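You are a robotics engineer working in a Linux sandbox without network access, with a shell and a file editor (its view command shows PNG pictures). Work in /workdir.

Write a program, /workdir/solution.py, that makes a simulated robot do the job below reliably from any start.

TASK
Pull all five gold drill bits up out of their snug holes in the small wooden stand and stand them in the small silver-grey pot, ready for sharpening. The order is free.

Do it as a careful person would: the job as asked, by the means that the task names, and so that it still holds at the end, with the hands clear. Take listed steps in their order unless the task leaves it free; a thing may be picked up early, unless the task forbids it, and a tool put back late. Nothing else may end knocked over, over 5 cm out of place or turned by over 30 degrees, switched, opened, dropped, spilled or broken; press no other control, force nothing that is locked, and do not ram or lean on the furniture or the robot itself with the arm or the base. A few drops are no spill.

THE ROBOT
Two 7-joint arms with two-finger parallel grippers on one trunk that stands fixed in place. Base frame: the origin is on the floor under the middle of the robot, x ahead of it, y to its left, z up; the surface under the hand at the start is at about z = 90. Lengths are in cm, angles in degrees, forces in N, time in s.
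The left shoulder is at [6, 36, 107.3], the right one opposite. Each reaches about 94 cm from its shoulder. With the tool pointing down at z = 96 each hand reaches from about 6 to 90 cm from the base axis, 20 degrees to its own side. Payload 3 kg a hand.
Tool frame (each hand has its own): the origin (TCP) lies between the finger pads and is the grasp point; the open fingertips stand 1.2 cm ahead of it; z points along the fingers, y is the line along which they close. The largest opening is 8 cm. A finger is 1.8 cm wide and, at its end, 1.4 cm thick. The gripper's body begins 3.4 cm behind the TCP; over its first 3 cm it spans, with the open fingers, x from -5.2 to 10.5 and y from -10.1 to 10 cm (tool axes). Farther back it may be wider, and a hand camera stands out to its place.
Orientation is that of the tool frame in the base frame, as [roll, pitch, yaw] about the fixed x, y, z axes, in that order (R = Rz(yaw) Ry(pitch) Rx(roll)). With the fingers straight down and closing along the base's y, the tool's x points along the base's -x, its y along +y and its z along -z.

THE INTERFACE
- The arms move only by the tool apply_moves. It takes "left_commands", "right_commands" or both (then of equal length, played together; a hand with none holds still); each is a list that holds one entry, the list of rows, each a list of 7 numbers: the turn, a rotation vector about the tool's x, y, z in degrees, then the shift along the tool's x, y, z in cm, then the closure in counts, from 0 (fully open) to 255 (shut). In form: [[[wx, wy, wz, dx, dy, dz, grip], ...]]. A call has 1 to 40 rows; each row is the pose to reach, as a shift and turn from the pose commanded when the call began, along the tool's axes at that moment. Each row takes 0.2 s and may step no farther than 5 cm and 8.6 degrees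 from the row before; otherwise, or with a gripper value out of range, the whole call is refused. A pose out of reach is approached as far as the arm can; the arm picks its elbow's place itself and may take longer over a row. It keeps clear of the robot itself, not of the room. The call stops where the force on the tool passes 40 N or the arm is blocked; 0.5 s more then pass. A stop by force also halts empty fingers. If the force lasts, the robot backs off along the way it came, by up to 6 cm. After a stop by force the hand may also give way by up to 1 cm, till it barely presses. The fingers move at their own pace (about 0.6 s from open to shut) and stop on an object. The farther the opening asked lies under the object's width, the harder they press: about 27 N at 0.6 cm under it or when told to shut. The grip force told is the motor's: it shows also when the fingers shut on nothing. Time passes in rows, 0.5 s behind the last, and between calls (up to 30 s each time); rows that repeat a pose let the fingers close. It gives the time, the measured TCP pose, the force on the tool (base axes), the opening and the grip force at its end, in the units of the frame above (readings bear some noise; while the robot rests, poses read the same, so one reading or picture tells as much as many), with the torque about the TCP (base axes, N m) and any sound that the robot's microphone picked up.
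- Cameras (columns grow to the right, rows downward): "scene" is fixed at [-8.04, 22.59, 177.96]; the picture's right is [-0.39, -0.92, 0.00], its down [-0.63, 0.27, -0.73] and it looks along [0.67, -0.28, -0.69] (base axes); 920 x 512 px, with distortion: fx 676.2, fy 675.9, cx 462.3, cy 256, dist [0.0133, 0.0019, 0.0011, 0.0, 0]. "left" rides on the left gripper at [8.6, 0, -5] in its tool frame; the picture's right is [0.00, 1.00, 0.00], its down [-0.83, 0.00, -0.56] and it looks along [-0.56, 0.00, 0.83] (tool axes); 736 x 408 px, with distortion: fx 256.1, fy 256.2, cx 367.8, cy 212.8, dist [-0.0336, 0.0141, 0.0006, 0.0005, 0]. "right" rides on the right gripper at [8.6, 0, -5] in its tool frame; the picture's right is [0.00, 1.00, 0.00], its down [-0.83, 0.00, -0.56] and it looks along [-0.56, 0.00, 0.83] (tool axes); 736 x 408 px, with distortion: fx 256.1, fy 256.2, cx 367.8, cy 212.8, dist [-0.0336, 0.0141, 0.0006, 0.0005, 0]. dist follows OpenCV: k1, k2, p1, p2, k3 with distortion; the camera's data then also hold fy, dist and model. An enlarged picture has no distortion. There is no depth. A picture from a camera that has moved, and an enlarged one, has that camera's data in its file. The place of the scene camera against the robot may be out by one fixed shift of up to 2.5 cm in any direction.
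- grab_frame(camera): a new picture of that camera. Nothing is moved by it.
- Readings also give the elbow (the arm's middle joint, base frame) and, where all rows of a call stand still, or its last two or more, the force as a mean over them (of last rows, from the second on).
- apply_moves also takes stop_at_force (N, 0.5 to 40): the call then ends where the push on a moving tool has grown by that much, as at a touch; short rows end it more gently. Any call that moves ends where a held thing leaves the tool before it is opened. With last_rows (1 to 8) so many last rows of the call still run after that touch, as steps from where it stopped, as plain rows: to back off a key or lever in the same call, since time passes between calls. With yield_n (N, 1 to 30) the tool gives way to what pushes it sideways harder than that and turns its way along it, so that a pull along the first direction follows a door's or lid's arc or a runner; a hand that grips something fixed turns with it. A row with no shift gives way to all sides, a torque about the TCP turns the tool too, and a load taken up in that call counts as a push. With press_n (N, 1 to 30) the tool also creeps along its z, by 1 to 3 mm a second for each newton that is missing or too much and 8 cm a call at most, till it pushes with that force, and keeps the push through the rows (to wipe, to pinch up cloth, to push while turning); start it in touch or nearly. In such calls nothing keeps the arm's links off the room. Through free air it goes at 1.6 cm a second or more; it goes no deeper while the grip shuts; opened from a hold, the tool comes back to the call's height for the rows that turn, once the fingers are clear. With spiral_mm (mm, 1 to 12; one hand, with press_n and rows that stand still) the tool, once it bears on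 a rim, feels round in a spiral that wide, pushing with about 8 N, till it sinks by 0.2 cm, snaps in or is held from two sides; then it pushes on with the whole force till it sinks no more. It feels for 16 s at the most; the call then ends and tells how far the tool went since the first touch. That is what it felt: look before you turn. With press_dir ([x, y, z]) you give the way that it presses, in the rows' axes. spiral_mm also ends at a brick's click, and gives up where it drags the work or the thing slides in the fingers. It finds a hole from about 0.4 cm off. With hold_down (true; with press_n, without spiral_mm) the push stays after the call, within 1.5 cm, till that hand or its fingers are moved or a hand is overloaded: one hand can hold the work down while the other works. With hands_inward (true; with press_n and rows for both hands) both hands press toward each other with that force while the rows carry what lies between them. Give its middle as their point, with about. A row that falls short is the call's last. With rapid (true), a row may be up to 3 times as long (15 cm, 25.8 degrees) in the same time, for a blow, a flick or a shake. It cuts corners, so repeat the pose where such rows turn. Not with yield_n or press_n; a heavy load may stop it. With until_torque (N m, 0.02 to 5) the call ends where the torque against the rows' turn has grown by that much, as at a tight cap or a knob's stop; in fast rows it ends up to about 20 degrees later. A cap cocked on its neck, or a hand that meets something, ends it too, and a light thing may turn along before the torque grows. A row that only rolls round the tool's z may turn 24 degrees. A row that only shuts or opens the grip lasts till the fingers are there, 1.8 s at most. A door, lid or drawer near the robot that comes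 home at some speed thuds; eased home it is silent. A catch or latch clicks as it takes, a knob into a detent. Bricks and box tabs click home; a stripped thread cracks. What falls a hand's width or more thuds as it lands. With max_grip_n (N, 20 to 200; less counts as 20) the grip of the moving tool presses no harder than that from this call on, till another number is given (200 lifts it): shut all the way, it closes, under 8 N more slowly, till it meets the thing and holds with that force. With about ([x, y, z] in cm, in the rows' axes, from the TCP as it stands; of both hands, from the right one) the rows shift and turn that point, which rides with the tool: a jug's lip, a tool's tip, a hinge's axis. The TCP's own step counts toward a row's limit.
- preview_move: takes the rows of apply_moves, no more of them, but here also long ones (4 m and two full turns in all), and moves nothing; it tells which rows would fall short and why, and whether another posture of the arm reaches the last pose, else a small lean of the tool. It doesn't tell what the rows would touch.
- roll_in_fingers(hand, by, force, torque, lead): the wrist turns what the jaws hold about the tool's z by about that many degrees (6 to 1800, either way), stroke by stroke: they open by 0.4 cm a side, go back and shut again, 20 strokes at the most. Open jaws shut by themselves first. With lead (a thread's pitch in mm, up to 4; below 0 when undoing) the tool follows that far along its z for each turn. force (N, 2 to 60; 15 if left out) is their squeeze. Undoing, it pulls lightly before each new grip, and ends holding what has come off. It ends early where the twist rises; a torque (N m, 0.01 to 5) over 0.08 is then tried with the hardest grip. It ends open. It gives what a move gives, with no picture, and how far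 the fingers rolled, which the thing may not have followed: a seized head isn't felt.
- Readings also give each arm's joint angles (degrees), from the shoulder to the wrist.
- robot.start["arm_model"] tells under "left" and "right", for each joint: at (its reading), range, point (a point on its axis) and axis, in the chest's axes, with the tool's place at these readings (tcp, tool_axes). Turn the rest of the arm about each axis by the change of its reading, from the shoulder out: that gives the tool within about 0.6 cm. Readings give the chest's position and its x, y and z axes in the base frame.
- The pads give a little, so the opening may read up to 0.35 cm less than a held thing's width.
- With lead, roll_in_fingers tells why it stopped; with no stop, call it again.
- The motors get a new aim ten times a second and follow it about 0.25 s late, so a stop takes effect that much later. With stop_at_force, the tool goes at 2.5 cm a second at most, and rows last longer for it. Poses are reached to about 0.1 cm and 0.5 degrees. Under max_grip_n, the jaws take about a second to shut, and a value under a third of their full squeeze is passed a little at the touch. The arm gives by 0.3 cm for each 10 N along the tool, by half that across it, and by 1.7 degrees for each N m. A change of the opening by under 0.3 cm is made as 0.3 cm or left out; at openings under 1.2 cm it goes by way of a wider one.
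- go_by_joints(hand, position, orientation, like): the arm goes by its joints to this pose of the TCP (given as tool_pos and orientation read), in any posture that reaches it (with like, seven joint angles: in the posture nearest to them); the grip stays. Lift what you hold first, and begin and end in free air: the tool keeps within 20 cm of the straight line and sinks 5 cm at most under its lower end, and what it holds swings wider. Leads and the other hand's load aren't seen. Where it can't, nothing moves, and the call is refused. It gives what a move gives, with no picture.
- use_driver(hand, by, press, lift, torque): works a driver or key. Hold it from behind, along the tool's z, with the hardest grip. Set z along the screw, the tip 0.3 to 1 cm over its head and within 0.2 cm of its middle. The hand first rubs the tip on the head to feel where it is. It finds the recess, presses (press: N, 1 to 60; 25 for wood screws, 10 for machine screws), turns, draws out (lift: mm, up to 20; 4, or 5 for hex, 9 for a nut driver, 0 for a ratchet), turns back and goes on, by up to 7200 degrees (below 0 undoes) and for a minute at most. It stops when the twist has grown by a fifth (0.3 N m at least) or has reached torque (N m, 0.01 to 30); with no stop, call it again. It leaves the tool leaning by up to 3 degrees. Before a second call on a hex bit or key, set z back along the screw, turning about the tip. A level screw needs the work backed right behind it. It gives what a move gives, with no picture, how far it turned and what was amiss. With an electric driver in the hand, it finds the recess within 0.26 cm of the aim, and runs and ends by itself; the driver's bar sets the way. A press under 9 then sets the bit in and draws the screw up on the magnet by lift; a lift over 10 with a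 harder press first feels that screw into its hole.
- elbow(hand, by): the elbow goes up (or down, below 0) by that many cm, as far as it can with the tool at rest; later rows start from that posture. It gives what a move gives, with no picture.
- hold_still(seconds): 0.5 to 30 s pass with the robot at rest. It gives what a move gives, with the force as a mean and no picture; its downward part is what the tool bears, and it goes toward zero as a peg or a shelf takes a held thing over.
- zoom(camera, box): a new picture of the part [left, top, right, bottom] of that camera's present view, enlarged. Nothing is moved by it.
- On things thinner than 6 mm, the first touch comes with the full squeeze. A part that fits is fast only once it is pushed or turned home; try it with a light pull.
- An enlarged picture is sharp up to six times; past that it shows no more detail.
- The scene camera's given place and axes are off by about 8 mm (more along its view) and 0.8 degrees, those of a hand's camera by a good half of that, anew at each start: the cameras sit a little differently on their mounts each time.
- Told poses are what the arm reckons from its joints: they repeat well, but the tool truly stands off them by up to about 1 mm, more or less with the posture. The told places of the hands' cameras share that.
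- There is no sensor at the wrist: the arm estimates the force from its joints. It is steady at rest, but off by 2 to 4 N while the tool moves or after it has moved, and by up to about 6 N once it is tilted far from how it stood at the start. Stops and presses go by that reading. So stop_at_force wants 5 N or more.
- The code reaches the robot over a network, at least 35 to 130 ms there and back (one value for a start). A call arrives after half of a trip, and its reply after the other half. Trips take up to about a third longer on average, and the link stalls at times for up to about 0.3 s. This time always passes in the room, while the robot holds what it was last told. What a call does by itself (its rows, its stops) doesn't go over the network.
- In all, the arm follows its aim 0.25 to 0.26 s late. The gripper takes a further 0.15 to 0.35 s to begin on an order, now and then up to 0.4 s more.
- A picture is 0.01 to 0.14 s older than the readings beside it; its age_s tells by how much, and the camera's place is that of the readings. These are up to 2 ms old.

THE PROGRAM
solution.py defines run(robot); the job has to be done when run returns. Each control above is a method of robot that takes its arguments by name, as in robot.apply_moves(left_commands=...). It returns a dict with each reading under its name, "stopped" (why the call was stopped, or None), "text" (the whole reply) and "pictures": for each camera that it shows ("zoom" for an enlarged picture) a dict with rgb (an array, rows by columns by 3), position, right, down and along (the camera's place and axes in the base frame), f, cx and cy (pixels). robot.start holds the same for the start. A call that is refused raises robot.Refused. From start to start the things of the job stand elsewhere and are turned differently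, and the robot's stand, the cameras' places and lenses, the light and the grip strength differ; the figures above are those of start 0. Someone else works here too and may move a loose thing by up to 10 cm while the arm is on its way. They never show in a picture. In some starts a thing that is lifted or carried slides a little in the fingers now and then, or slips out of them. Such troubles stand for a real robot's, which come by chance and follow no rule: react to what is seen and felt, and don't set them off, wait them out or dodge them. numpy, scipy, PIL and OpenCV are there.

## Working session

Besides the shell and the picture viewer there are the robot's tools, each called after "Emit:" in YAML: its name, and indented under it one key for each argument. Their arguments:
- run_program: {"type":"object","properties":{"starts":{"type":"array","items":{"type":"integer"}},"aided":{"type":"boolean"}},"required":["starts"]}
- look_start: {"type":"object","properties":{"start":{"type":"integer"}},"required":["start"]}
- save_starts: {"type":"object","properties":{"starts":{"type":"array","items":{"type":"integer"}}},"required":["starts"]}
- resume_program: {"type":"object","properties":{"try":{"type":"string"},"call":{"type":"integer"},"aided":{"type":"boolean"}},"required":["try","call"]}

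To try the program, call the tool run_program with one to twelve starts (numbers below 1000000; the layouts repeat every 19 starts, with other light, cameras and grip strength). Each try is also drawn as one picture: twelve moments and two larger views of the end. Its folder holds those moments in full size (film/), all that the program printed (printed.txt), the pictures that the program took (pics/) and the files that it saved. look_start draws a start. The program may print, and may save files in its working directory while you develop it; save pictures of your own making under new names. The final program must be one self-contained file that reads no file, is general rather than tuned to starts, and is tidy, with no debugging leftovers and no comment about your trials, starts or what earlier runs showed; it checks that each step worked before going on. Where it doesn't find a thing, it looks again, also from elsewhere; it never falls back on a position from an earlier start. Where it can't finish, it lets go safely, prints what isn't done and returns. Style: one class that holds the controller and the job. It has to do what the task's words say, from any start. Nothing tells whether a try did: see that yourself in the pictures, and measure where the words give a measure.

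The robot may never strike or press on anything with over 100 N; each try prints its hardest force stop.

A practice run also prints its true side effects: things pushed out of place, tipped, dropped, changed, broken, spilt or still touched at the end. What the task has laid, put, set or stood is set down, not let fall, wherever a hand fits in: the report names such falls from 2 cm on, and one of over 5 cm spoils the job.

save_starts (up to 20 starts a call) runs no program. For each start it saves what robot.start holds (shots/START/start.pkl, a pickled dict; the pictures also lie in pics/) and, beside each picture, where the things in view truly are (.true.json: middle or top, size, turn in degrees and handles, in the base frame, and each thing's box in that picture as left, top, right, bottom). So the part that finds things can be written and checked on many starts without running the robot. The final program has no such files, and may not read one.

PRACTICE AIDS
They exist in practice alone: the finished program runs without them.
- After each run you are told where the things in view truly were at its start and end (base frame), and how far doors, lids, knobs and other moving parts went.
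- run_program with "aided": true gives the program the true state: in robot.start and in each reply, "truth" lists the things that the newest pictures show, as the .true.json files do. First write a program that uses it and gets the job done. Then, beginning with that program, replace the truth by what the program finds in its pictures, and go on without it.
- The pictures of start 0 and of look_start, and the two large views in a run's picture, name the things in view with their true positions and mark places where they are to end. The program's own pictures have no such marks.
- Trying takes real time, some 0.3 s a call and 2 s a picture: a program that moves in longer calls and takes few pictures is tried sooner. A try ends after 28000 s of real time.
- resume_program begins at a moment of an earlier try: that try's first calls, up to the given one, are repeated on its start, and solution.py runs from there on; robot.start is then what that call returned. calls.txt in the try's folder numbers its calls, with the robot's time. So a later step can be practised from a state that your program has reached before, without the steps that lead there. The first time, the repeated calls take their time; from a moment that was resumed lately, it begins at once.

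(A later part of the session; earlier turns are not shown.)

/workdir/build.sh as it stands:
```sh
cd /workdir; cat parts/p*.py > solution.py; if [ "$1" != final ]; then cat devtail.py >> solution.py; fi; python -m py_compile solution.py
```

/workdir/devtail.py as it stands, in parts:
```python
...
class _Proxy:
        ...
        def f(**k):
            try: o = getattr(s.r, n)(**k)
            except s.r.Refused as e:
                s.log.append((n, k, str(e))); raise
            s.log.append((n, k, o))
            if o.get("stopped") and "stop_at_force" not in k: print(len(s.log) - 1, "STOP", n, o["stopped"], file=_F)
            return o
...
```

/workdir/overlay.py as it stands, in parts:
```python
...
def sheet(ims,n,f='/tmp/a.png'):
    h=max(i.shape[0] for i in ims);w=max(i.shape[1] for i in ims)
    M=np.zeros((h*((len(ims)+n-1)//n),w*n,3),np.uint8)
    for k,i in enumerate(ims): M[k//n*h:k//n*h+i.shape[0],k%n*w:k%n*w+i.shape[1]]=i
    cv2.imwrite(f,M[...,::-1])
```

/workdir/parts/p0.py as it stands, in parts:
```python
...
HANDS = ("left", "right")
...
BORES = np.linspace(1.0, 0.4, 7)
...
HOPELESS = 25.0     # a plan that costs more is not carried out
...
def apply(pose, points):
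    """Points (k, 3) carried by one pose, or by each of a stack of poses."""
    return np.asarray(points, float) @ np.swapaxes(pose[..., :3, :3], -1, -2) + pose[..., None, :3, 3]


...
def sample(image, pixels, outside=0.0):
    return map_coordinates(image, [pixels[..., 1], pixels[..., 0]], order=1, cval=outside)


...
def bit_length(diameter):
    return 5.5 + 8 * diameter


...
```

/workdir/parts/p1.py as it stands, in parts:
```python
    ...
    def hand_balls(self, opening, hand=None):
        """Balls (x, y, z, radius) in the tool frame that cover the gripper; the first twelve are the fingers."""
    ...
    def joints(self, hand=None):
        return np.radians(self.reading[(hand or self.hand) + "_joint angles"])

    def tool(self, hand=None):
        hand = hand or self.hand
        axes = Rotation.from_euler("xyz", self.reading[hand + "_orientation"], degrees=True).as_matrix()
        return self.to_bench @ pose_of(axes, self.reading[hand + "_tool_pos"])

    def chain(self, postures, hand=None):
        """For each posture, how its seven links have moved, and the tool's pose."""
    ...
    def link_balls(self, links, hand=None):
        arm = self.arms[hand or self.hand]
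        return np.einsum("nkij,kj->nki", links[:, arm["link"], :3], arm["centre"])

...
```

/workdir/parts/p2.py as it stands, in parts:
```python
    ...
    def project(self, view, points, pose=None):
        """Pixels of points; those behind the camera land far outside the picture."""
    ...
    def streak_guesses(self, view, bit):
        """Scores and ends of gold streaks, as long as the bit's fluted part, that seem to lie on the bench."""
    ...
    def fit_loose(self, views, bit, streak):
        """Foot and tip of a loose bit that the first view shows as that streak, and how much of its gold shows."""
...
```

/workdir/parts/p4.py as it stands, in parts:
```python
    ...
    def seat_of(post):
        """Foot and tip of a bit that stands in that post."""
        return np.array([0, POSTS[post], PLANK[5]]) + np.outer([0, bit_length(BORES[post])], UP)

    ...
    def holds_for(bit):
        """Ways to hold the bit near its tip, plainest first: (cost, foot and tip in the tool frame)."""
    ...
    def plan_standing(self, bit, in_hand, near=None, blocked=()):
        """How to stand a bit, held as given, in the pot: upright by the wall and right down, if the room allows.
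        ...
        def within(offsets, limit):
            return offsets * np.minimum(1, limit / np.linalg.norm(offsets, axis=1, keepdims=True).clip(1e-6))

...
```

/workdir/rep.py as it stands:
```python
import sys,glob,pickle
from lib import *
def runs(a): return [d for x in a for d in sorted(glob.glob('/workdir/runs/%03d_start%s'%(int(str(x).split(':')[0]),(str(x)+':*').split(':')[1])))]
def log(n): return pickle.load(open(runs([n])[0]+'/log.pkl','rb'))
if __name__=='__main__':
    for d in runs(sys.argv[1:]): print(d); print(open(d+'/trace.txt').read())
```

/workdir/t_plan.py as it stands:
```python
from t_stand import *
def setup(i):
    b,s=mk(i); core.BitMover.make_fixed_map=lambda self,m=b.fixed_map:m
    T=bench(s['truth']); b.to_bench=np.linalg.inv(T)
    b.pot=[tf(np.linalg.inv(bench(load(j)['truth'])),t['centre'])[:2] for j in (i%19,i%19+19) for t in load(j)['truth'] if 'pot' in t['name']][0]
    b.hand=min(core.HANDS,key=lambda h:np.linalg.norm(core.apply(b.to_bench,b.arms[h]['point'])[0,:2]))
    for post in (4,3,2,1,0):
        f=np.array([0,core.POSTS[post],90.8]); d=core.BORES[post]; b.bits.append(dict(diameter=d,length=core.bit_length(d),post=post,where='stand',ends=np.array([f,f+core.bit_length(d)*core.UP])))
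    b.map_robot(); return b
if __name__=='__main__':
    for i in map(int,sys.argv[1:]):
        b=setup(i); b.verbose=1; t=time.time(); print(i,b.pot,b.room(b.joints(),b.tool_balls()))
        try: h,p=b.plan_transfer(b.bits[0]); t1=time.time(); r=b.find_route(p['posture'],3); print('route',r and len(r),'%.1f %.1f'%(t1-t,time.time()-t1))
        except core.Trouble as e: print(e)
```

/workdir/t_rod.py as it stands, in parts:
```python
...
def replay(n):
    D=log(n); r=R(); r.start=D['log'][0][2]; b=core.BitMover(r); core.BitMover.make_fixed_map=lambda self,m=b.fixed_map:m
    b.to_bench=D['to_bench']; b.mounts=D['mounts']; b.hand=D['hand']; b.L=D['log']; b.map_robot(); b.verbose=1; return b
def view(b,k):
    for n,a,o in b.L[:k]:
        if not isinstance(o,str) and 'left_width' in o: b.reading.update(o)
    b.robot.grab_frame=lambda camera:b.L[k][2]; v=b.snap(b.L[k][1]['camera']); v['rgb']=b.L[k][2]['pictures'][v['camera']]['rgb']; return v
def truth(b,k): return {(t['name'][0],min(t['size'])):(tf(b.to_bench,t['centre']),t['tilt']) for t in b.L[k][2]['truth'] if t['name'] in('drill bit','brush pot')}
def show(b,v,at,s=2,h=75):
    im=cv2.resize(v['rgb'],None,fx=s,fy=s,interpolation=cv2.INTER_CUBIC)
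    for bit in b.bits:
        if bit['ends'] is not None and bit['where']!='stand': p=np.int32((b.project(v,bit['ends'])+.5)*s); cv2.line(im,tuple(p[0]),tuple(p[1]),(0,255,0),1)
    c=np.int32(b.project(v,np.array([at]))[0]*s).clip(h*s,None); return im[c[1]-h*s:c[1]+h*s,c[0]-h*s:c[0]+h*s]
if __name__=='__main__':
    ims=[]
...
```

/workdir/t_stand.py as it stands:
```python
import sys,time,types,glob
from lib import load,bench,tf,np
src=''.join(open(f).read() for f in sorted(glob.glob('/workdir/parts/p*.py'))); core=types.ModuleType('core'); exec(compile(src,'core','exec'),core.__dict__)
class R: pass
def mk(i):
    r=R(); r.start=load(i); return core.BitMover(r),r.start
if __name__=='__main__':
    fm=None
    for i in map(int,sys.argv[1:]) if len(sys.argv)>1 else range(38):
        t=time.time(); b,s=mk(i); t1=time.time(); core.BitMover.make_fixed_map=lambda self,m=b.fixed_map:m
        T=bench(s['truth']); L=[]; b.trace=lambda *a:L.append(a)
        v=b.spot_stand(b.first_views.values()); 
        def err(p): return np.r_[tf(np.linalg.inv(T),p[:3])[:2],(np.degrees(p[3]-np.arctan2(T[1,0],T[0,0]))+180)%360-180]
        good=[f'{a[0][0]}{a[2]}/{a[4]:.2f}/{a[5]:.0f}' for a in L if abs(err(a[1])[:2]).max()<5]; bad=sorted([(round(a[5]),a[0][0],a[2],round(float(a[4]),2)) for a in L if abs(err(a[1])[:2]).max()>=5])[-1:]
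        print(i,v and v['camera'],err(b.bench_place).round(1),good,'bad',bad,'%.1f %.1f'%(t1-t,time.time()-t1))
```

```bash
cd /workdir && cat > t_loose.py <<'EOF'
from t_rod import *
def mkbits(b,stand):
    b.bits=[dict(diameter=core.BORES[p],length=core.bit_length(core.BORES[p]),post=p,where='stand',ends=b.seat_of(p)) for p in stand]
if __name__=='__main__':
    ims=[]
    for n,ks,d,stand in(('13:12',(78,80),.7,(0,1,2)),('13:15',(231,233),.9,(0,)),('13:8',(190,192),.8,(0,1))):
        b=replay(n); mkbits(b,stand); bit=dict(diameter=d,length=core.bit_length(d),where='bench')
        ks=[k for k in range(len(b.L)) if b.L[k][0]=='grab_frame'][-2:]; V=[view(b,k) for k in ks]
        print(n,ks,[truth(b,k).get(('d',d)) for k in ks])
        for v in V:
            t=time.time(); G=b.streak_guesses(v,bit); print([(round(s,2),e.mean(0)[:2].round(1).tolist()) for s,e in G],'%.1f'%(time.time()-t))
        if G:
            t=time.time(); bit['ends'],g=b.fit_loose(V[::-1],bit,G[0][1]); print(bit['ends'].mean(0),g,time.time()-t); b.bits.append(bit)
            ims+=[show(b,v,bit['ends'].mean(0),h=90) for v in V]
    sheet(ims,4)
EOF
python t_loose.py; cat > t_flat.py <<'EOF'
from t_plan import *
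import multiprocessing as mp
def one(i):
    b=setup(i); out=[]
    for k in (0,4):
        bit=dict(b.bits[k],where='bench'); bit['ends']=np.array([[-12,-8,90.4],[-12,-8+bit['length'],90.4]])
        for c,h in b.holds_for(bit)[:2]:
            p=b.plan_standing(bit,h); out.append('%.1f(s%.1f)'%(p['cost'],max(0,p['choice'][5])))
    return '%d '%i+' '.join(out)
if __name__=='__main__':
    with mp.Pool(2) as p: print(' | '.join(p.map(one,range(19))))
EOF
time OMP_NUM_THREADS=1 python t_flat.py
```

```text
13:12 [78, 80] [(array([-5.32, 18.31, 90.3 ]), 90), (array([-5.32, 18.31, 90.3 ]), 90)]
[(np.float32(0.31), [-3.5, 18.0]), (np.float32(0.22), [-1.0, 33.0]), (np.float32(0.11), [3.5, 6.0])] 0.9
[(np.float32(0.35), [-3.5, 18.0]), (np.float32(0.19), [-0.8, 30.5]), (np.float32(0.12), [-4.2, -17.5])] 0.8
loose [-10.84  19.37  90.27   0.08  17.37  90.34] [0.84 0.88] [0.   0.53] [0.78]
[-5.38 18.37 90.31] 0.83806866 0.4536430835723877
13:15 [231, 233] [(array([-28.89,  18.16,  90.4 ]), 90), (array([-28.89,  18.16,  90.4 ]), 90)]
[] 0.9
[(np.float32(0.45), [-26.8, 19.2]), (np.float32(0.24), [-14.5, -29.5]), (np.float32(0.24), [-3.5, -34.2])] 0.9
loose [-34.17  15.86  90.45 -22.15  19.65  92.  ] [0.   0.96] [0.96 0.  ] [0.59]
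[-28.16  17.75  91.22] 0.0 0.4707210063934326
13:8 [190, 192] [(array([-22.53,   3.14,  96.  ]), 0), (array([-22.53,   3.14,  96.  ]), 0)]
[(np.float32(0.55), [-32.5, 6.5]), (np.float32(0.19), [-45.8, 29.0])] 0.8
[(np.float32(0.16), [-0.5, 31.5]), (np.float32(0.16), [-3.2, -22.0])] 0.8
loose [-2.65 35.1  94.4  -2.94 24.19 99.15] [0.3  0.66] [0.77 0.86] [0.58]
[-2.8  29.65 96.78] 0.2971068 0.4485893249511719
0 4.0(s1.1) 4.4(s1.4) 2.4(s0.0) 2.5(s0.0) | 1 2.8(s0.8) 5.6(s1.6) 1.6(s0.0) 2.4(s0.0) | 2 5.8(s1.6) 12.0(s3.2) 3.9(s0.0) 8.1(s1.2) | 3 2.1(s0.6) 9.7(s3.0) 1.5(s0.0) 4.1(s0.0) | 4 2.8(s0.6) 4.4(s1.3) 1.7(s0.0) 2.4(s0.0) | 5 2.2(s0.6) 4.3(s1.5) 0.8(s0.0) 2.0(s0.0) | 6 4.5(s1.2) 5.3(s1.2) 2.5(s0.0) 2.4(s0.0) | 7 2.0(s0.6) 4.8(s1.6) 0.6(s0.0) 2.5(s0.0) | 8 3.1(s0.5) 4.6(s1.5) 1.9(s0.0) 2.5(s0.0) | 9 2.2(s0.8) 8.9(s3.9) 0.9(s0.0) 2.2(s0.0) | 10 2.0(s0.6) 5.2(s1.2) 0.7(s0.0) 3.0(s0.0) | 11 2.3(s0.8) 4.6(s1.4) 1.1(s0.0) 3.6(s0.0) | 12 5.3(s0.6) 9.1(s3.7) 1.7(s0.0) 2.5(s0.0) | 13 2.4(s1.2) 11.5(s2.1) 1.2(s0.0) 5.0(s0.0) | 14 6.1(s0.7) 10.1(s3.5) 2.9(s0.0) 3.1(s0.0) | 15 77.5(s0.6) 154.1(s2.7) 77.4(s0.0) 1006.9(s0.0) | 16 2.1(s1.4) 5.0(s1.5) 0.6(s0.0) 1.9(s0.0) | 17 2.7(s0.6) 6.1(s1.0) 1.4(s0.0) 3.2(s0.0) | 18 3.4(s0.6) 6.3(s1.4) 2.6(s0.0) 3.7(s0.0)
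real	0m26.169s
user	0m46.862s
sys	0m1.214s
```

```bash
cd /workdir && cat > ed.py <<'EOF'
def sub(f,a,b):
    f='/workdir/parts/p%d.py'%f if isinstance(f,int) else f
    s=open(f).read(); assert s.count(a)==1,(f,a,s.count(a)); open(f,'w').write(s.replace(a,b))
EOF
python - <<'EOF'
from ed import sub
sub(2,'''        """By how much a rod along each line stands out from its sides in a layer of the picture, point by point."""''',
'''        """By how much a rod along each line stands out from its left and its right in a layer of the picture."""''')
sub(2,'''        within, beside = (sum(sample(view[layer], self.project(view, points + k * aside)) for k in (-offset, offset))
                          for offset in (0.2 * diameter, diameter / 2 + 0.45))
        return (within - beside) / 2
''','''        within, beside = (np.array([sample(view[layer], self.project(view, points + k * aside)) for k in (-offset, offset)])
                          for offset in (0.2 * diameter, diameter / 2 + 0.45))
        return within.mean(0) - beside
''')
sub(2,'''np.clip(contrast / 0.2, 0, 1).mean(-1)''','''np.clip(contrast.mean(0) / 0.2, 0, 1).mean(-1)''')
sub(2,'''diameter) / scale).clip(-0.2, 1).mean(-1)''','''diameter) / scale).min(0).clip(-0.2, 1).mean(-1)''')
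sub(4,'''            cost += grasp["cost"] + standing["cost"]
''','''            cost += grasp["cost"] + min(standing["cost"], HOPELESS - 5 if bit["where"] == "bench" else np.inf)
''')
EOF
python t_loose.py | grep -A1 loose; sh build.sh
```

```text
loose [-10.84  19.39  90.21   0.07  17.37  90.34] [0.83 0.88] [0.   0.49] [0.78]
[-5.38 18.38 90.28] 0.8339538 0.4147958755493164
--
loose [-33.96  16.02  90.45 -21.82  19.08  92.6 ] [0.   0.97] [0.95 0.  ] [0.58]
[-27.89  17.55  91.52] 0.0 0.372997522354126
--
loose [-2.46 35.19 94.4  -2.98 24.25 99.06] [0.27 0.5 ] [0.68 0.8 ] [0.49]
[-2.72 29.72 96.73] 0.27329507 0.42873668670654297
```

Emit:
run_program:
  starts: [12,14,15]
  aided: true

```text
start 12: the program ran to its end; ended at 265 s after 138 calls; force stops 0; side effects: none; picture: runs/016_start12/film.png
truly, at the start (base frame, cm): drill bit middle [-2.0, -105.0, 97.5], turned -180.0 degrees; brush pot middle [21.6, -80.5, 94.3], turned -165.0 degrees; drill bit middle [1.0, -105.0, 97.1], turned -180.0 degrees; drill bit middle [4.0, -105.0, 96.7], turned -180.0 degrees; drill bit middle [7.0, -105.0, 96.3], turned -180.0 degrees; drill bit middle [10.0, -105.0, 95.9], turned -180.0 degrees; sisal buffing wheel middle [14.0, -75.0, 106.0], turned to 0.0 degrees (shut 0.0, open 360.0); drill press speed dial middle [-17.5, -80.0, 143.0], turned to 0.0 degrees (shut 0.0, open 120.0); door knob middle [15.0, -58.0, 92.4], turned 180.0 degrees; plain steel plate middle [3.0, -60.0, 90.5], turned 177.0 degrees; buffing machine switch middle [35.0, -66.4, 95.2], turned to -0.0 degrees (shut 0.0, open 50.0)
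truly, at the end (base frame, cm): drill bit middle [22.5, -80.3, 97.1], turned 114.0 degrees; brush pot middle [21.6, -80.5, 94.3], turned -165.0 degrees; drill bit middle [21.6, -81.9, 96.4], turned -172.0 degrees; drill bit middle [20.2, -80.7, 96.3], turned 94.0 degrees; drill bit middle [22.9, -81.3, 95.9], turned 116.0 degrees; drill bit middle [20.8, -81.7, 95.6], turned 93.0 degrees; sisal buffing wheel middle [14.0, -75.0, 106.0], turned to 0.0 degrees (shut 0.0, open 360.0); compound box middle [37.0, -100.0, 92.0], turned -172.0 degrees; buffing machine switch middle [35.0, -66.4, 95.2], turned to -0.0 degrees (shut 0.0, open 50.0); cotton buffing wheel middle [56.0, -75.0, 106.0], turned to 0.0 degrees (shut 0.0, open 360.0); door knob middle [15.0, -58.0, 92.4], turned 180.0 degrees
truly, parts that move: sisal buffing wheel turns from 0 (shut) to 360 (open) degrees: 0 at the start, 0 to 0 on the way, 0 at the end; drill press speed dial turns from 0 (shut) to 120 (open) degrees: 0 at the start, 0 to 0 on the way, 0 at the end; buffing machine switch turns from 0 (shut) to 50 (open) degrees: -0 at the start, -0 to -0 on the way, -0 at the end; cotton buffing wheel turns from 0 (shut) to 360 (open) degrees: 0 at the start, 0 to 0 on the way, 0 at the end; drill press chuck turns from 0 (shut) to 360 (open) degrees: 0 at the start, 0 to 0 on the way, 0 at the end; chuck guard turns from 0 (shut) to 100 (open) degrees: 0 at the start, 0 to 0 on the way, 0 at the end; drill press quill slides from -1 (shut) to 62 (open) mm: -0 at the start, -0 to -0 on the way, -0 at the end
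['pot', 'pot', 'pot', 'pot', 'pot']
t=265 cpu=63 calls=139

start 14: the program ran to its end; ended at 357 s after 187 calls; force stops 0; side effects: none; picture: runs/016_start14/film.png
truly, at the start (base frame, cm): drill bit middle [75.0, -22.0, 97.5], turned -90.0 degrees; brush pot middle [50.8, 1.6, 94.3], turned -51.0 degrees; drill bit middle [75.0, -19.0, 97.1], turned -90.0 degrees; drill bit middle [75.0, -16.0, 96.7], turned -90.0 degrees; drill bit middle [75.0, -13.0, 96.3], turned -90.0 degrees; drill bit middle [75.0, -10.0, 95.9], turned -90.0 degrees; chuck guard middle [42.4, -44.9, 127.3], turned to 0.0 degrees (shut 0.0, open 100.0); drill press chuck middle [45.0, -45.0, 125.9], turned to 0.0 degrees (shut 0.0, open 360.0); sisal buffing wheel middle [45.0, -6.0, 106.0], turned to 0.0 degrees (shut 0.0, open 360.0); cotton buffing wheel middle [45.0, 36.0, 106.0], turned to 0.0 degrees (shut 0.0, open 360.0); plain steel plate middle [30.0, -17.0, 90.5], turned -93.0 degrees; buffing machine switch middle [36.4, 15.0, 95.2], turned to -0.0 degrees (shut 0.0, open 50.0); door knob middle [28.0, -5.0, 92.4], turned -90.0 degrees; compound box middle [70.0, 17.0, 92.0], turned -82.0 degrees
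truly, at the end (base frame, cm): drill bit middle [52.0, 0.0, 97.1], turned 126.0 degrees; brush pot middle [50.8, 1.6, 94.3], turned -51.0 degrees; drill bit middle [52.5, 2.2, 96.6], turned 170.0 degrees; drill bit middle [74.0, -27.0, 90.4], turned 122.0 degrees; drill bit middle [51.8, 1.5, 95.6], turned 143.0 degrees; drill bit middle [51.6, 0.9, 95.2], turned -36.0 degrees; sisal buffing wheel middle [45.0, -6.0, 106.0], turned to 0.0 degrees (shut 0.0, open 360.0); compound box middle [70.0, 17.0, 92.0], turned -82.0 degrees; cotton buffing wheel middle [45.0, 36.0, 106.0], turned to 0.0 degrees (shut 0.0, open 360.0); door knob middle [28.0, -5.0, 92.4], turned -90.0 degrees; plain steel plate middle [30.0, -17.0, 90.5], turned -93.0 degrees
truly, parts that move: chuck guard turns from 0 (shut) to 100 (open) degrees: 0 at the start, 0 to 0 on the way, 0 at the end; drill press chuck turns from 0 (shut) to 360 (open) degrees: 0 at the start, 0 to 0 on the way, 0 at the end; sisal buffing wheel turns from 0 (shut) to 360 (open) degrees: 0 at the start, 0 to 0 on the way, 0 at the end; cotton buffing wheel turns from 0 (shut) to 360 (open) degrees: 0 at the start, 0 to 0 on the way, 0 at the end; buffing machine switch turns from 0 (shut) to 50 (open) degrees: -0 at the start, -0 to -0 on the way, -0 at the end
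Trouble: go_by_joints was refused: it found no way there; nothing moved
Trouble: go_by_joints was refused: it found no way there; nothing moved
Trouble: go_by_joints was refused: it found no way there; nothing moved
Trouble: go_by_joints was refused: it found no way there; nothing moved
Trouble: go_by_joints was refused: it found no way there; nothing moved
Trouble: go_by_joints was refused: it found no way there; nothing moved
Trouble: go_by_joints was refused: it found no way there; nothing moved
Trouble: go_by_joints was refused: it found no way there; nothing moved
Trouble: go_by_joints was refused: it found no way there; nothing moved
Trouble: go_by_joints was refused: it found no way there; nothing moved
Trouble: go_by_joints was refused: it found no way there; nothing moved
Trouble: the fingers did not get the bit
Trouble: go_by_joints was refused: it found no way there; nothing moved
Trouble: go_by_joints was refused: it found no way there; nothing moved
Trouble: go_by_joints was refused: it found no way there; nothing moved
Trouble: go_by_joints was refused: it found no way there; nothing moved
Trouble: go_by_joints was refused: it found no way there; nothing moved
['pot', 'pot', 'hand', 'pot', 'pot']
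t=357 cpu=89 calls=188

start 15: the program ran to its end; ended at 135 s after 40 calls; force stops 0; side effects: none; picture: runs/016_start15/film.png
truly, at the start (base frame, cm): drill bit middle [54.4, 79.9, 97.5], turned -45.0 degrees; brush pot middle [17.5, 69.4, 94.3], turned 105.0 degrees; drill bit middle [52.3, 82.0, 97.1], turned -45.0 degrees; drill bit middle [50.2, 84.1, 96.7], turned -45.0 degrees; drill bit middle [48.1, 86.3, 96.3], turned -45.0 degrees; drill bit middle [46.0, 88.4, 95.9], turned -45.0 degrees; chuck guard middle [47.6, 40.6, 127.3], turned to 0.0 degrees (shut 0.0, open 100.0); drill press chuck middle [49.5, 42.4, 125.9], turned to 0.0 degrees (shut 0.0, open 360.0); drill press quill middle [49.5, 42.4, 136.0], slid to -0.0 (shut -0.1, open 6.2); tapper slider middle [77.8, 9.9, 115.6], slid to 0.04 (shut 0.0, open 4.1); drilled steel plate middle [54.4, 14.8, 90.5], turned -48.0 degrees; sisal buffing wheel middle [21.9, 70.0, 106.0], turned to 0.0 degrees (shut 0.0, open 360.0); tapper crank middle [81.7, 7.4, 120.0], turned to 0.0 degrees (shut 0.0, open 360.0); plain steel plate middle [19.1, 51.6, 90.5], turned -48.0 degrees
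truly, at the end (base frame, cm): drill bit middle [54.4, 79.9, 97.5], turned -45.0 degrees; brush pot middle [17.5, 69.4, 94.3], turned 105.0 degrees; drill bit middle [52.3, 82.0, 97.1], turned -45.0 degrees; drill bit middle [50.2, 84.1, 96.7], turned -45.0 degrees; drill bit middle [48.1, 86.3, 96.3], turned -45.0 degrees; drill bit middle [46.0, 88.4, 95.9], turned -45.0 degrees; chuck guard middle [47.6, 40.6, 127.3], turned to 0.0 degrees (shut 0.0, open 100.0); drill press chuck middle [49.5, 42.4, 125.9], turned to 0.0 degrees (shut 0.0, open 360.0); sisal buffing wheel middle [21.9, 70.0, 106.0], turned to 0.0 degrees (shut 0.0, open 360.0); tapper slider middle [77.8, 9.9, 115.6], slid to 0.04 (shut 0.0, open 4.1); drilled steel plate middle [54.4, 14.8, 90.5], turned -48.0 degrees; tapper crank middle [81.7, 7.4, 120.0], turned to 0.0 degrees (shut 0.0, open 360.0); compound box middle [23.3, 103.9, 92.0], turned -37.0 degrees
truly, parts that move: chuck guard turns from 0 (shut) to 100 (open) degrees: 0 at the start, 0 to 0 on the way, 0 at the end; drill press chuck turns from 0 (shut) to 360 (open) degrees: 0 at the start, 0 to 0 on the way, 0 at the end; drill press quill slides from -1 (shut) to 62 (open) mm: -0 at the start, -0 to -0 on the way, -0 at the end; tapper slider slides from 0 (shut) to 41 (open) mm: 0.4 at the start, 0.4 to 0.4 on the way, 0.4 at the end; sisal buffing wheel turns from 0 (shut) to 360 (open) degrees: 0 at the start, 0 to 0 on the way, 0 at the end; tapper crank turns from 0 (shut) to 360 (open) degrees: 0 at the start, 0 to 0 on the way, 0 at the end; buffing machine switch turns from 0 (shut) to 50 (open) degrees: -0 at the start, -0 to -0 on the way, -0 at the end
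Trouble: there is no free way for the arm
Trouble: there is no free way for the arm
Trouble: there is no free way for the arm
Trouble: there is no free way for the arm
Trouble: there is no free way for the arm
Trouble: there is no free way for the arm
Not done: the pot is not to be seen
['stand', 'stand', 'stand', 'stand', 'stand']
t=135 cpu=93 calls=41
```

```bash
cd /workdir; grep -v " plan " runs/016_start15/trace.txt | cut -c1-120 | sed -n '7,34p'; echo; grep -v " plan \|pot_in\| look " runs/016_start14/trace.txt | cut -c1-130 | sed -n '14,50p'; python sm.py 16:12 16:14 | cut -c1-260
```

```text
8 13 stand [50.18 84.11 -0.    0.79] [ 0.74  0.27 -0.06 -0.   -0.01 -0.01] [ 91. 118. 124.]
8 13 look 1.13 [ -2.31   6.67 119.29]
10 16 stand [50.17 84.16 -0.    0.78] [ 0.47  0.24 -0.08 -0.01 -0.   -0.  ] [ 84. 115. 119.  83.]
10 16 posts [1.86 1.73 1.81 1.79 1.77 0.4  0.83]
11 16 look 2.39 [-34.93  21.71 122.65]
14 20 pot_in [-33.28  11.68] [-33.59  12.65] 1.05 [-33.59  12.65] 1.05
14 20 look 0.34 [-25.38  -3.16 121.55]
16 22 pot_in [-17.76 -10.08] [-17.76 -10.08] -0.05 [-21.36 -11.03] 0.15
16 22 look 0.43 [-20.97  24.1  122.21]
18 24 pot_in [-9.28 31.36] [-8.6 31. ] 0.29 [-7.45 30.03] 0.35
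18 24 look 0.3 [-17.27   2.07 116.49]
20 27 look 0.27 [-15.09  16.99 120.36]
22 28 look 1.02 [-22.18 -11.85 113.24]
24 32 look 0.39 [-33.6   -8.81 120.21]
27 35 look 0.4 [-36.74  19.67 122.57]
29 37 look 1.12 [ -7.68 -12.5  119.05]
32 42 look 2.03 [-27.57 -46.57 107.8 ]
33 53 look 2.44 [-28.72 -44.52 108.82]
34 64 look 0.59 [-10.49  27.67 121.75]
36 66 look 2.34 [-17.24 -52.99 116.03]
37 85 look 1.88 [-23.93 -47.63 112.36]
38 100 look 1.82 [-38.97 -48.39 123.31]
39 117 look 2.29 [-42.36 -43.68 110.21]

45 100 standing 5.86 [ 0.28  1.63  2.2  -1.26  1.37  1.25]
51 109 standing 4.34 [-1.5   0.71  2.31 -1.19  1.54  0.78]
54 112 standing 4.12 [-1.36  1.2   1.92 -1.36  1.55  0.87]
57 116 standing 4.01 [-1.27  0.88  1.92 -1.46  1.6   1.36]
64 126 down 0.0 4.91 [-2.   4.5  1.8]
66 128 down 0.0 3.71 [-3.5  4.5  1.1]
68 129 down 0.0 2.46 [-3.9  4.3  2.6]
70 131 down 0.0 1.28 [-3.6  4.7  2.2]
76 140 potted [0.89 0.71] [-23.47  17.81 -23.64  16.61]
82 162 grip 1.0 0.78 [-5.7  4.1 -1.4] [  0.01  -0.   101.83]
83 165 standing 7.89 [-0.72 -1.56  1.9  -0.8   1.51 -0.4 ]
85 167 standing 5.56 [-0.23  1.9   2.97  0.51  1.39  0.48]
87 170 standing 8.23 [-0.91 -2.07  3.72 -4.12  1.53 -0.23]
89 172 standing 6.61 [ 0.01  2.57  3.35 -0.12  1.43  0.76]
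91 175 standing 8.29 [-0.72 -1.39  2.44 -2.52  1.51 -0.62]
93 177 standing 7.07 [-0.01  2.29  1.88 -0.84  1.41  1.22]
96 181 standing 8.11 [-0.76 -1.39  1.65 -0.6   1.49 -0.6 ]
104 206 grip 0.0 2.16 [-5.1  6.6  2. ] [  0.09  -3.02 105.21]
110 215 stand [ 75.15 -15.72   0.     0.01] [ 0.01  0.    0.03 -0.    0.01 -0.  ] [57.]
112 218 stand [ 74.98 -15.93   0.     0.01] [ 0.32 -0.02 -0.04 -0.    0.   -0.  ] [53. 72.]
114 221 stand [ 75.02 -15.97  -0.     0.01] [ 0.23 -0.14 -0.01 -0.    0.01  0.  ] [73. 69. 83.]
117 228 stand [ 75.01 -16.04  -0.     0.  ] [ 0.26  0.   -0.01  0.    0.01  0.01] [60. 73. 82. 75.]
122 235 posts [1.   1.   0.02 0.03 0.02 0.02 0.02]
127 254 grip 1.0 0.86 [-6.4  2.2  0.1] [  0.02  -3.02 102.66]
128 257 standing 6.18 [-0.27  2.1   2.89 -0.24  1.35 -1.06]
131 262 standing 5.98 [-0.1   2.28  3.19 -0.16  1.4  -0.87]
133 264 standing 6.68 [-0.03  1.96  2.6  -0.49  1.36 -3.06]
135 266 standing 5.8 [-0.16  2.71  2.95  0.11  1.39 -0.12]
139 272 standing 6.83 [ 0.65  2.32  2.05 -0.38  1.39 -0.67]
145 281 down 0.0 3.71 [-3.6  0.6  2.3]
147 282 down 0.0 2.5 [-4.1  1.9  1.9]
149 284 down 0.0 1.19 [-4.5  2.5  2.7]
151 285 down 0.0 0.07 [-4.2  1.7  3.3]
157 296 potted [0.6  0.56 0.6 ] [-23.27  17.12 -23.45  17.83 -23.61  16.64]
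163 317 grip 1.0 0.89 [-5.1  4.6 -0.4] [ -0.    -6.01 103.38]
164 320 standing 7.45 [1.12 2.73 2.04 0.18 1.32 0.61]
167 325 standing 11.07 [-0.02 -1.75  1.06 -2.07  1.43 -1.57]
016_start12 err [-0.06  0.01 -0.  ] -0.24 0:POT[-24.5  17.6]t0 
  18:grip0.48 22:tilt{0.6: 1000} 26:tilt{0.6: 0} 27:open 
  36:grip0.64 40:hold[-13.9  -2.2  13.5]t0 40:tilt{0.7: 1000} 43:touch 44:hold[-5.2 -2.1  4.8]t0 44:tilt{0.7: 0} 45:open 
  54:grip0.68 57:hold[-10.    8.4  15. ]t0 57:tilt{0.8: 1014} 62:hold[-6.6  2.6  2.2]t0 62:tilt{0.8: 1000} 63:open 66:tilt{0.8: 0} 
  72:grip0.88 75:hold[0.  0.  5.4]t23 80:open 83:tilt{0.9: 22} 
  89:grip0.88 93:hold[-2.3  5.8 11.8]t22 93:tilt{1.0: 1017} 97:touch 98:hold[-16.7  -1.2   6.3]t22 98:tilt{1.0: 1001} 102:hold[-6.6  3.3 10.3]t22 102:tilt{1.0: 1014} 104:hold[-3.7 -8.7 13.8]t22 104:tilt{1.0: 1020} 106:hold[-3.6 -3.1 14.6]t22 106:tilt{1.0: 1008
016_start14 err [ 0.01 -0.04 -0.  ] 0.05 0:POT[-24.2  17.6]t0 
  22:grip0.48 25:tilt{0.6: 1014} 30:tilt{0.6: 21} 31:open 
  42:grip0.68 44:REFUSED 50:REFUSED 53:REFUSED 56:REFUSED 60:hold[-3.3 -0.1  3.2]t16 71:open 74:tilt{0.7: 24} 
  82:grip0.78 84:REFUSED 86:REFUSED 88:REFUSED 90:REFUSED 92:REFUSED 95:REFUSED 97:REFUSED 99:open 104:touch 110:tilt{0.8: 90} 
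  127:grip0.86 130:REFUSED 132:REFUSED 134:REFUSED 138:REFUSED 141:hold[-3.9 -0.   3.8]t10 152:open 155:tilt{0.9: 15} 
  163:grip0.89 166:REFUSED 170:hold[-12.5  -8.7  10.5]t15 170:tilt{1.0: 1006} 175:hold[-9.6  2.4  3.2]t15 177:hold[-8.5  2.5  2.7]t15 179:hold[-7.3  2.4  2. ]t15 180:touch 181:hold[-6.5  2.4  1.8]t15 181:tilt{1.0: 5} 182:open 185:tilt{1.0: 11}
```

```bash
cd /workdir && cat > t_ref.py <<'EOF'
from t_rod import *
b=replay(sys.argv[1]); other=core.HANDS[b.hand=='left']; print(b.hand,'other',b.reading[other+'_tool_pos'],b.reading[other+'_elbow']); print(np.degrees(b.arms[b.hand]['limits']).T)
lo,ol=b.chain(b.joints(other),other); oc=np.vstack([b.link_balls(lo,other)[0],core.apply(ol[0],b.hand_balls(8,other)[:,:3])]); orad=np.r_[b.arms[other]['radius'],b.hand_balls(8,other)[:,3]]
for k,(n,a,o) in enumerate(b.L):
    if n=='go_by_joints' and (isinstance(o,str) or k in map(int,sys.argv[2:])):
        q0=b.joints(); q1=np.radians(a['like']); Q=np.linspace(q0,q1,20); l,t=b.chain(Q); hb=b.hand_balls(1)
        c=np.concatenate([b.link_balls(l),core.apply(t,hb[:,:3])],1); r=np.r_[b.arms[b.hand]['radius'],hb[:,3]]
        gap=(np.linalg.norm(c[:,:,None]-oc,axis=-1)-r[:,None]-orad).min((1,2))
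        print(k,'REF' if isinstance(o,str) else 'ok ',np.degrees(q0).round(),np.degrees(q1).round(),'gap %.1f end %.1f'%(gap.min(),gap[-1]),'z',t[[0,-1],2,3].round(),t[:,2,3].min().round(),t[-1,:3,2].round(1))
    if not isinstance(o,str) and 'left_width' in o: b.reading.update(o)
EOF
python t_ref.py 16:14 24 58 59 61 140 142
```

```text
right other [51.7, 12.9, 126.58] [9.29, 34.0, 139.7]
[[-164.  -99. -164.    6. -164.  -33. -209.]
 [ 164.   99.  164.  174.  164.  179.  119.]]
24 ok  [  25.   40.  -24.   68.   60.   88. -109.] [  41.   13.  -22.   93.   36.   83. -109.] gap 6.9 end 6.9 z [108. 116.] 108.0 [-0.2  0.5 -0.9]
44 REF [ 18.  56.  31.  40. -66. 111. -65.] [ 12.  52.  27.  35. -24. 124. -39.] gap 4.9 end 6.9 z [109. 110.] 108.0 [-0.4 -0.3 -0.9]
50 REF [ 20.  47.   4.  50. -24. 122.  -9.] [ 14.  42.   8.  57.  39. 126.  45.] gap 7.6 end 8.7 z [106. 113.] 105.0 [-0.8  0.3 -0.5]
53 REF [ 19.  45.   1.  51. -26. 122.  -8.] [ 17.  51.  11.  35.  24. 138.  33.] gap 7.3 end 8.2 z [109. 114.] 108.0 [-0.8  0.1 -0.6]
56 REF [ 18.  37.   1.  51. -24. 118.  -2.] [ 16.  55.  21.  17.  10. 144.  38.] gap 6.7 end 8.4 z [116. 119.] 116.0 [-0.7  0.  -0.7]
58 ok  [ 17.  32.   0.  56. -24. 118.  -3.] [ 13.  38.  17.  48.  17. 121.  38.] gap 6.6 end 6.6 z [118. 119.] 116.0 [-0.6  0.2 -0.8]
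59 ok  [ 13.  38.  16.  48.  17. 121.  38.] [ 10.  49.  27.  49.  23. 130.  40.] gap 6.3 end 7.5 z [119. 112.] 112.0 [-0.9  0.1 -0.5]
61 ok  [ 11.  48.  25.  49.  23. 130.  39.] [ 10.  49.  27.  49.  23. 130.  40.] gap 7.5 end 7.5 z [112. 112.] 112.0 [-0.9  0.1 -0.5]
84 REF [ 19.  54.  24.  39. -59. 112. -64.] [ 15.  56.  22.  26. -22. 127.  -1.] gap 6.1 end 7.7 z [109. 110.] 109.0 [-0.4 -0.2 -0.9]
86 REF [ 24.  61.  21.  26. -60. 116. -69.] [ 16.  59.  28.  25. -29. 123. -22.] gap 5.1 end 5.7 z [110. 107.] 107.0 [-0.3 -0.3 -0.9]
88 REF [ 24.  60.  19.  27. -58. 115. -69.] [ 11.  55.  22.  32. -23. 104. -30.] gap 6.4 end 10.6 z [110. 108.] 108.0 [-0.1 -0.1 -1. ]
90 REF [ 25.  60.  18.  26. -57. 116. -69.] [ 17.  56.  21.  29. -29. 120. -34.] gap 5.0 end 5.5 z [111. 109.] 109.0 [-0.3 -0.3 -0.9]
92 REF [ 25.  59.  16.  28. -55. 115. -69.] [ 16.  54.  17.  33. -24. 124. -12.] gap 5.6 end 7.0 z [111. 108.] 108.0 [-0.4 -0.4 -0.9]
95 REF [ 13.  51.  20.  32. -49.  97. -69.] [ 13.  50.  22.  40.  18. 133.  24.] gap 7.5 end 7.7 z [118. 114.] 111.0 [-0.8  0.1 -0.6]
97 REF [ 10.  41.  21.  46. -47.  95. -66.] [ 10.  48.  29.  47.  20. 130.  51.] gap 4.8 end 4.8 z [120. 114.] 111.0 [-0.8  0.1 -0.6]
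130 REF [ 21.  50.   6.  39. -31. 111. -55.] [ 10.  44.  25.  40.  11. 124.  26.] gap 5.8 end 9.3 z [110. 118.] 110.0 [-0.6  0.2 -0.8]
132 REF [ 24.  57.   3.  25. -30. 116. -58.] [ 13.  56.  26.  34.  24. 136.  56.] gap 5.3 end 5.8 z [111. 114.] 107.0 [-0.8  0.1 -0.5]
134 REF [ 24.  56.   0.  27. -28. 115. -58.] [ 13.  48.  14.  39.  26. 125.  37.] gap 5.3 end 9.2 z [111. 115.] 109.0 [-0.7  0.3 -0.7]
138 REF [ 18.  51.  11.  29.   0. 124.  11.] [ 12.  57.  34.  33.  22. 132.  61.] gap 3.7 end 3.7 z [113. 114.] 112.0 [-0.8  0.2 -0.5]
140 ok  [ 18.  51.  12.  29.  -0. 123.  11.] [  8.  47.  33.  50.  21. 124.  56.] gap 3.3 end 3.3 z [114. 114.] 113.0 [-0.8  0.2 -0.6]
142 ok  [  8.  47.  34.  50.  21. 124.  56.] [  8.  47.  33.  50.  21. 124.  56.] gap 3.2 end 3.3 z [115. 114.] 114.0 [-0.8  0.2 -0.6]
166 REF [ 14.  14.   8.  96. -40.  72. -39.] [14. 36. 10. 68. 43. 95. 62.] gap 6.8 end 9.2 z [113. 112.] 107.0 [-0.5  0.6 -0.6]
```

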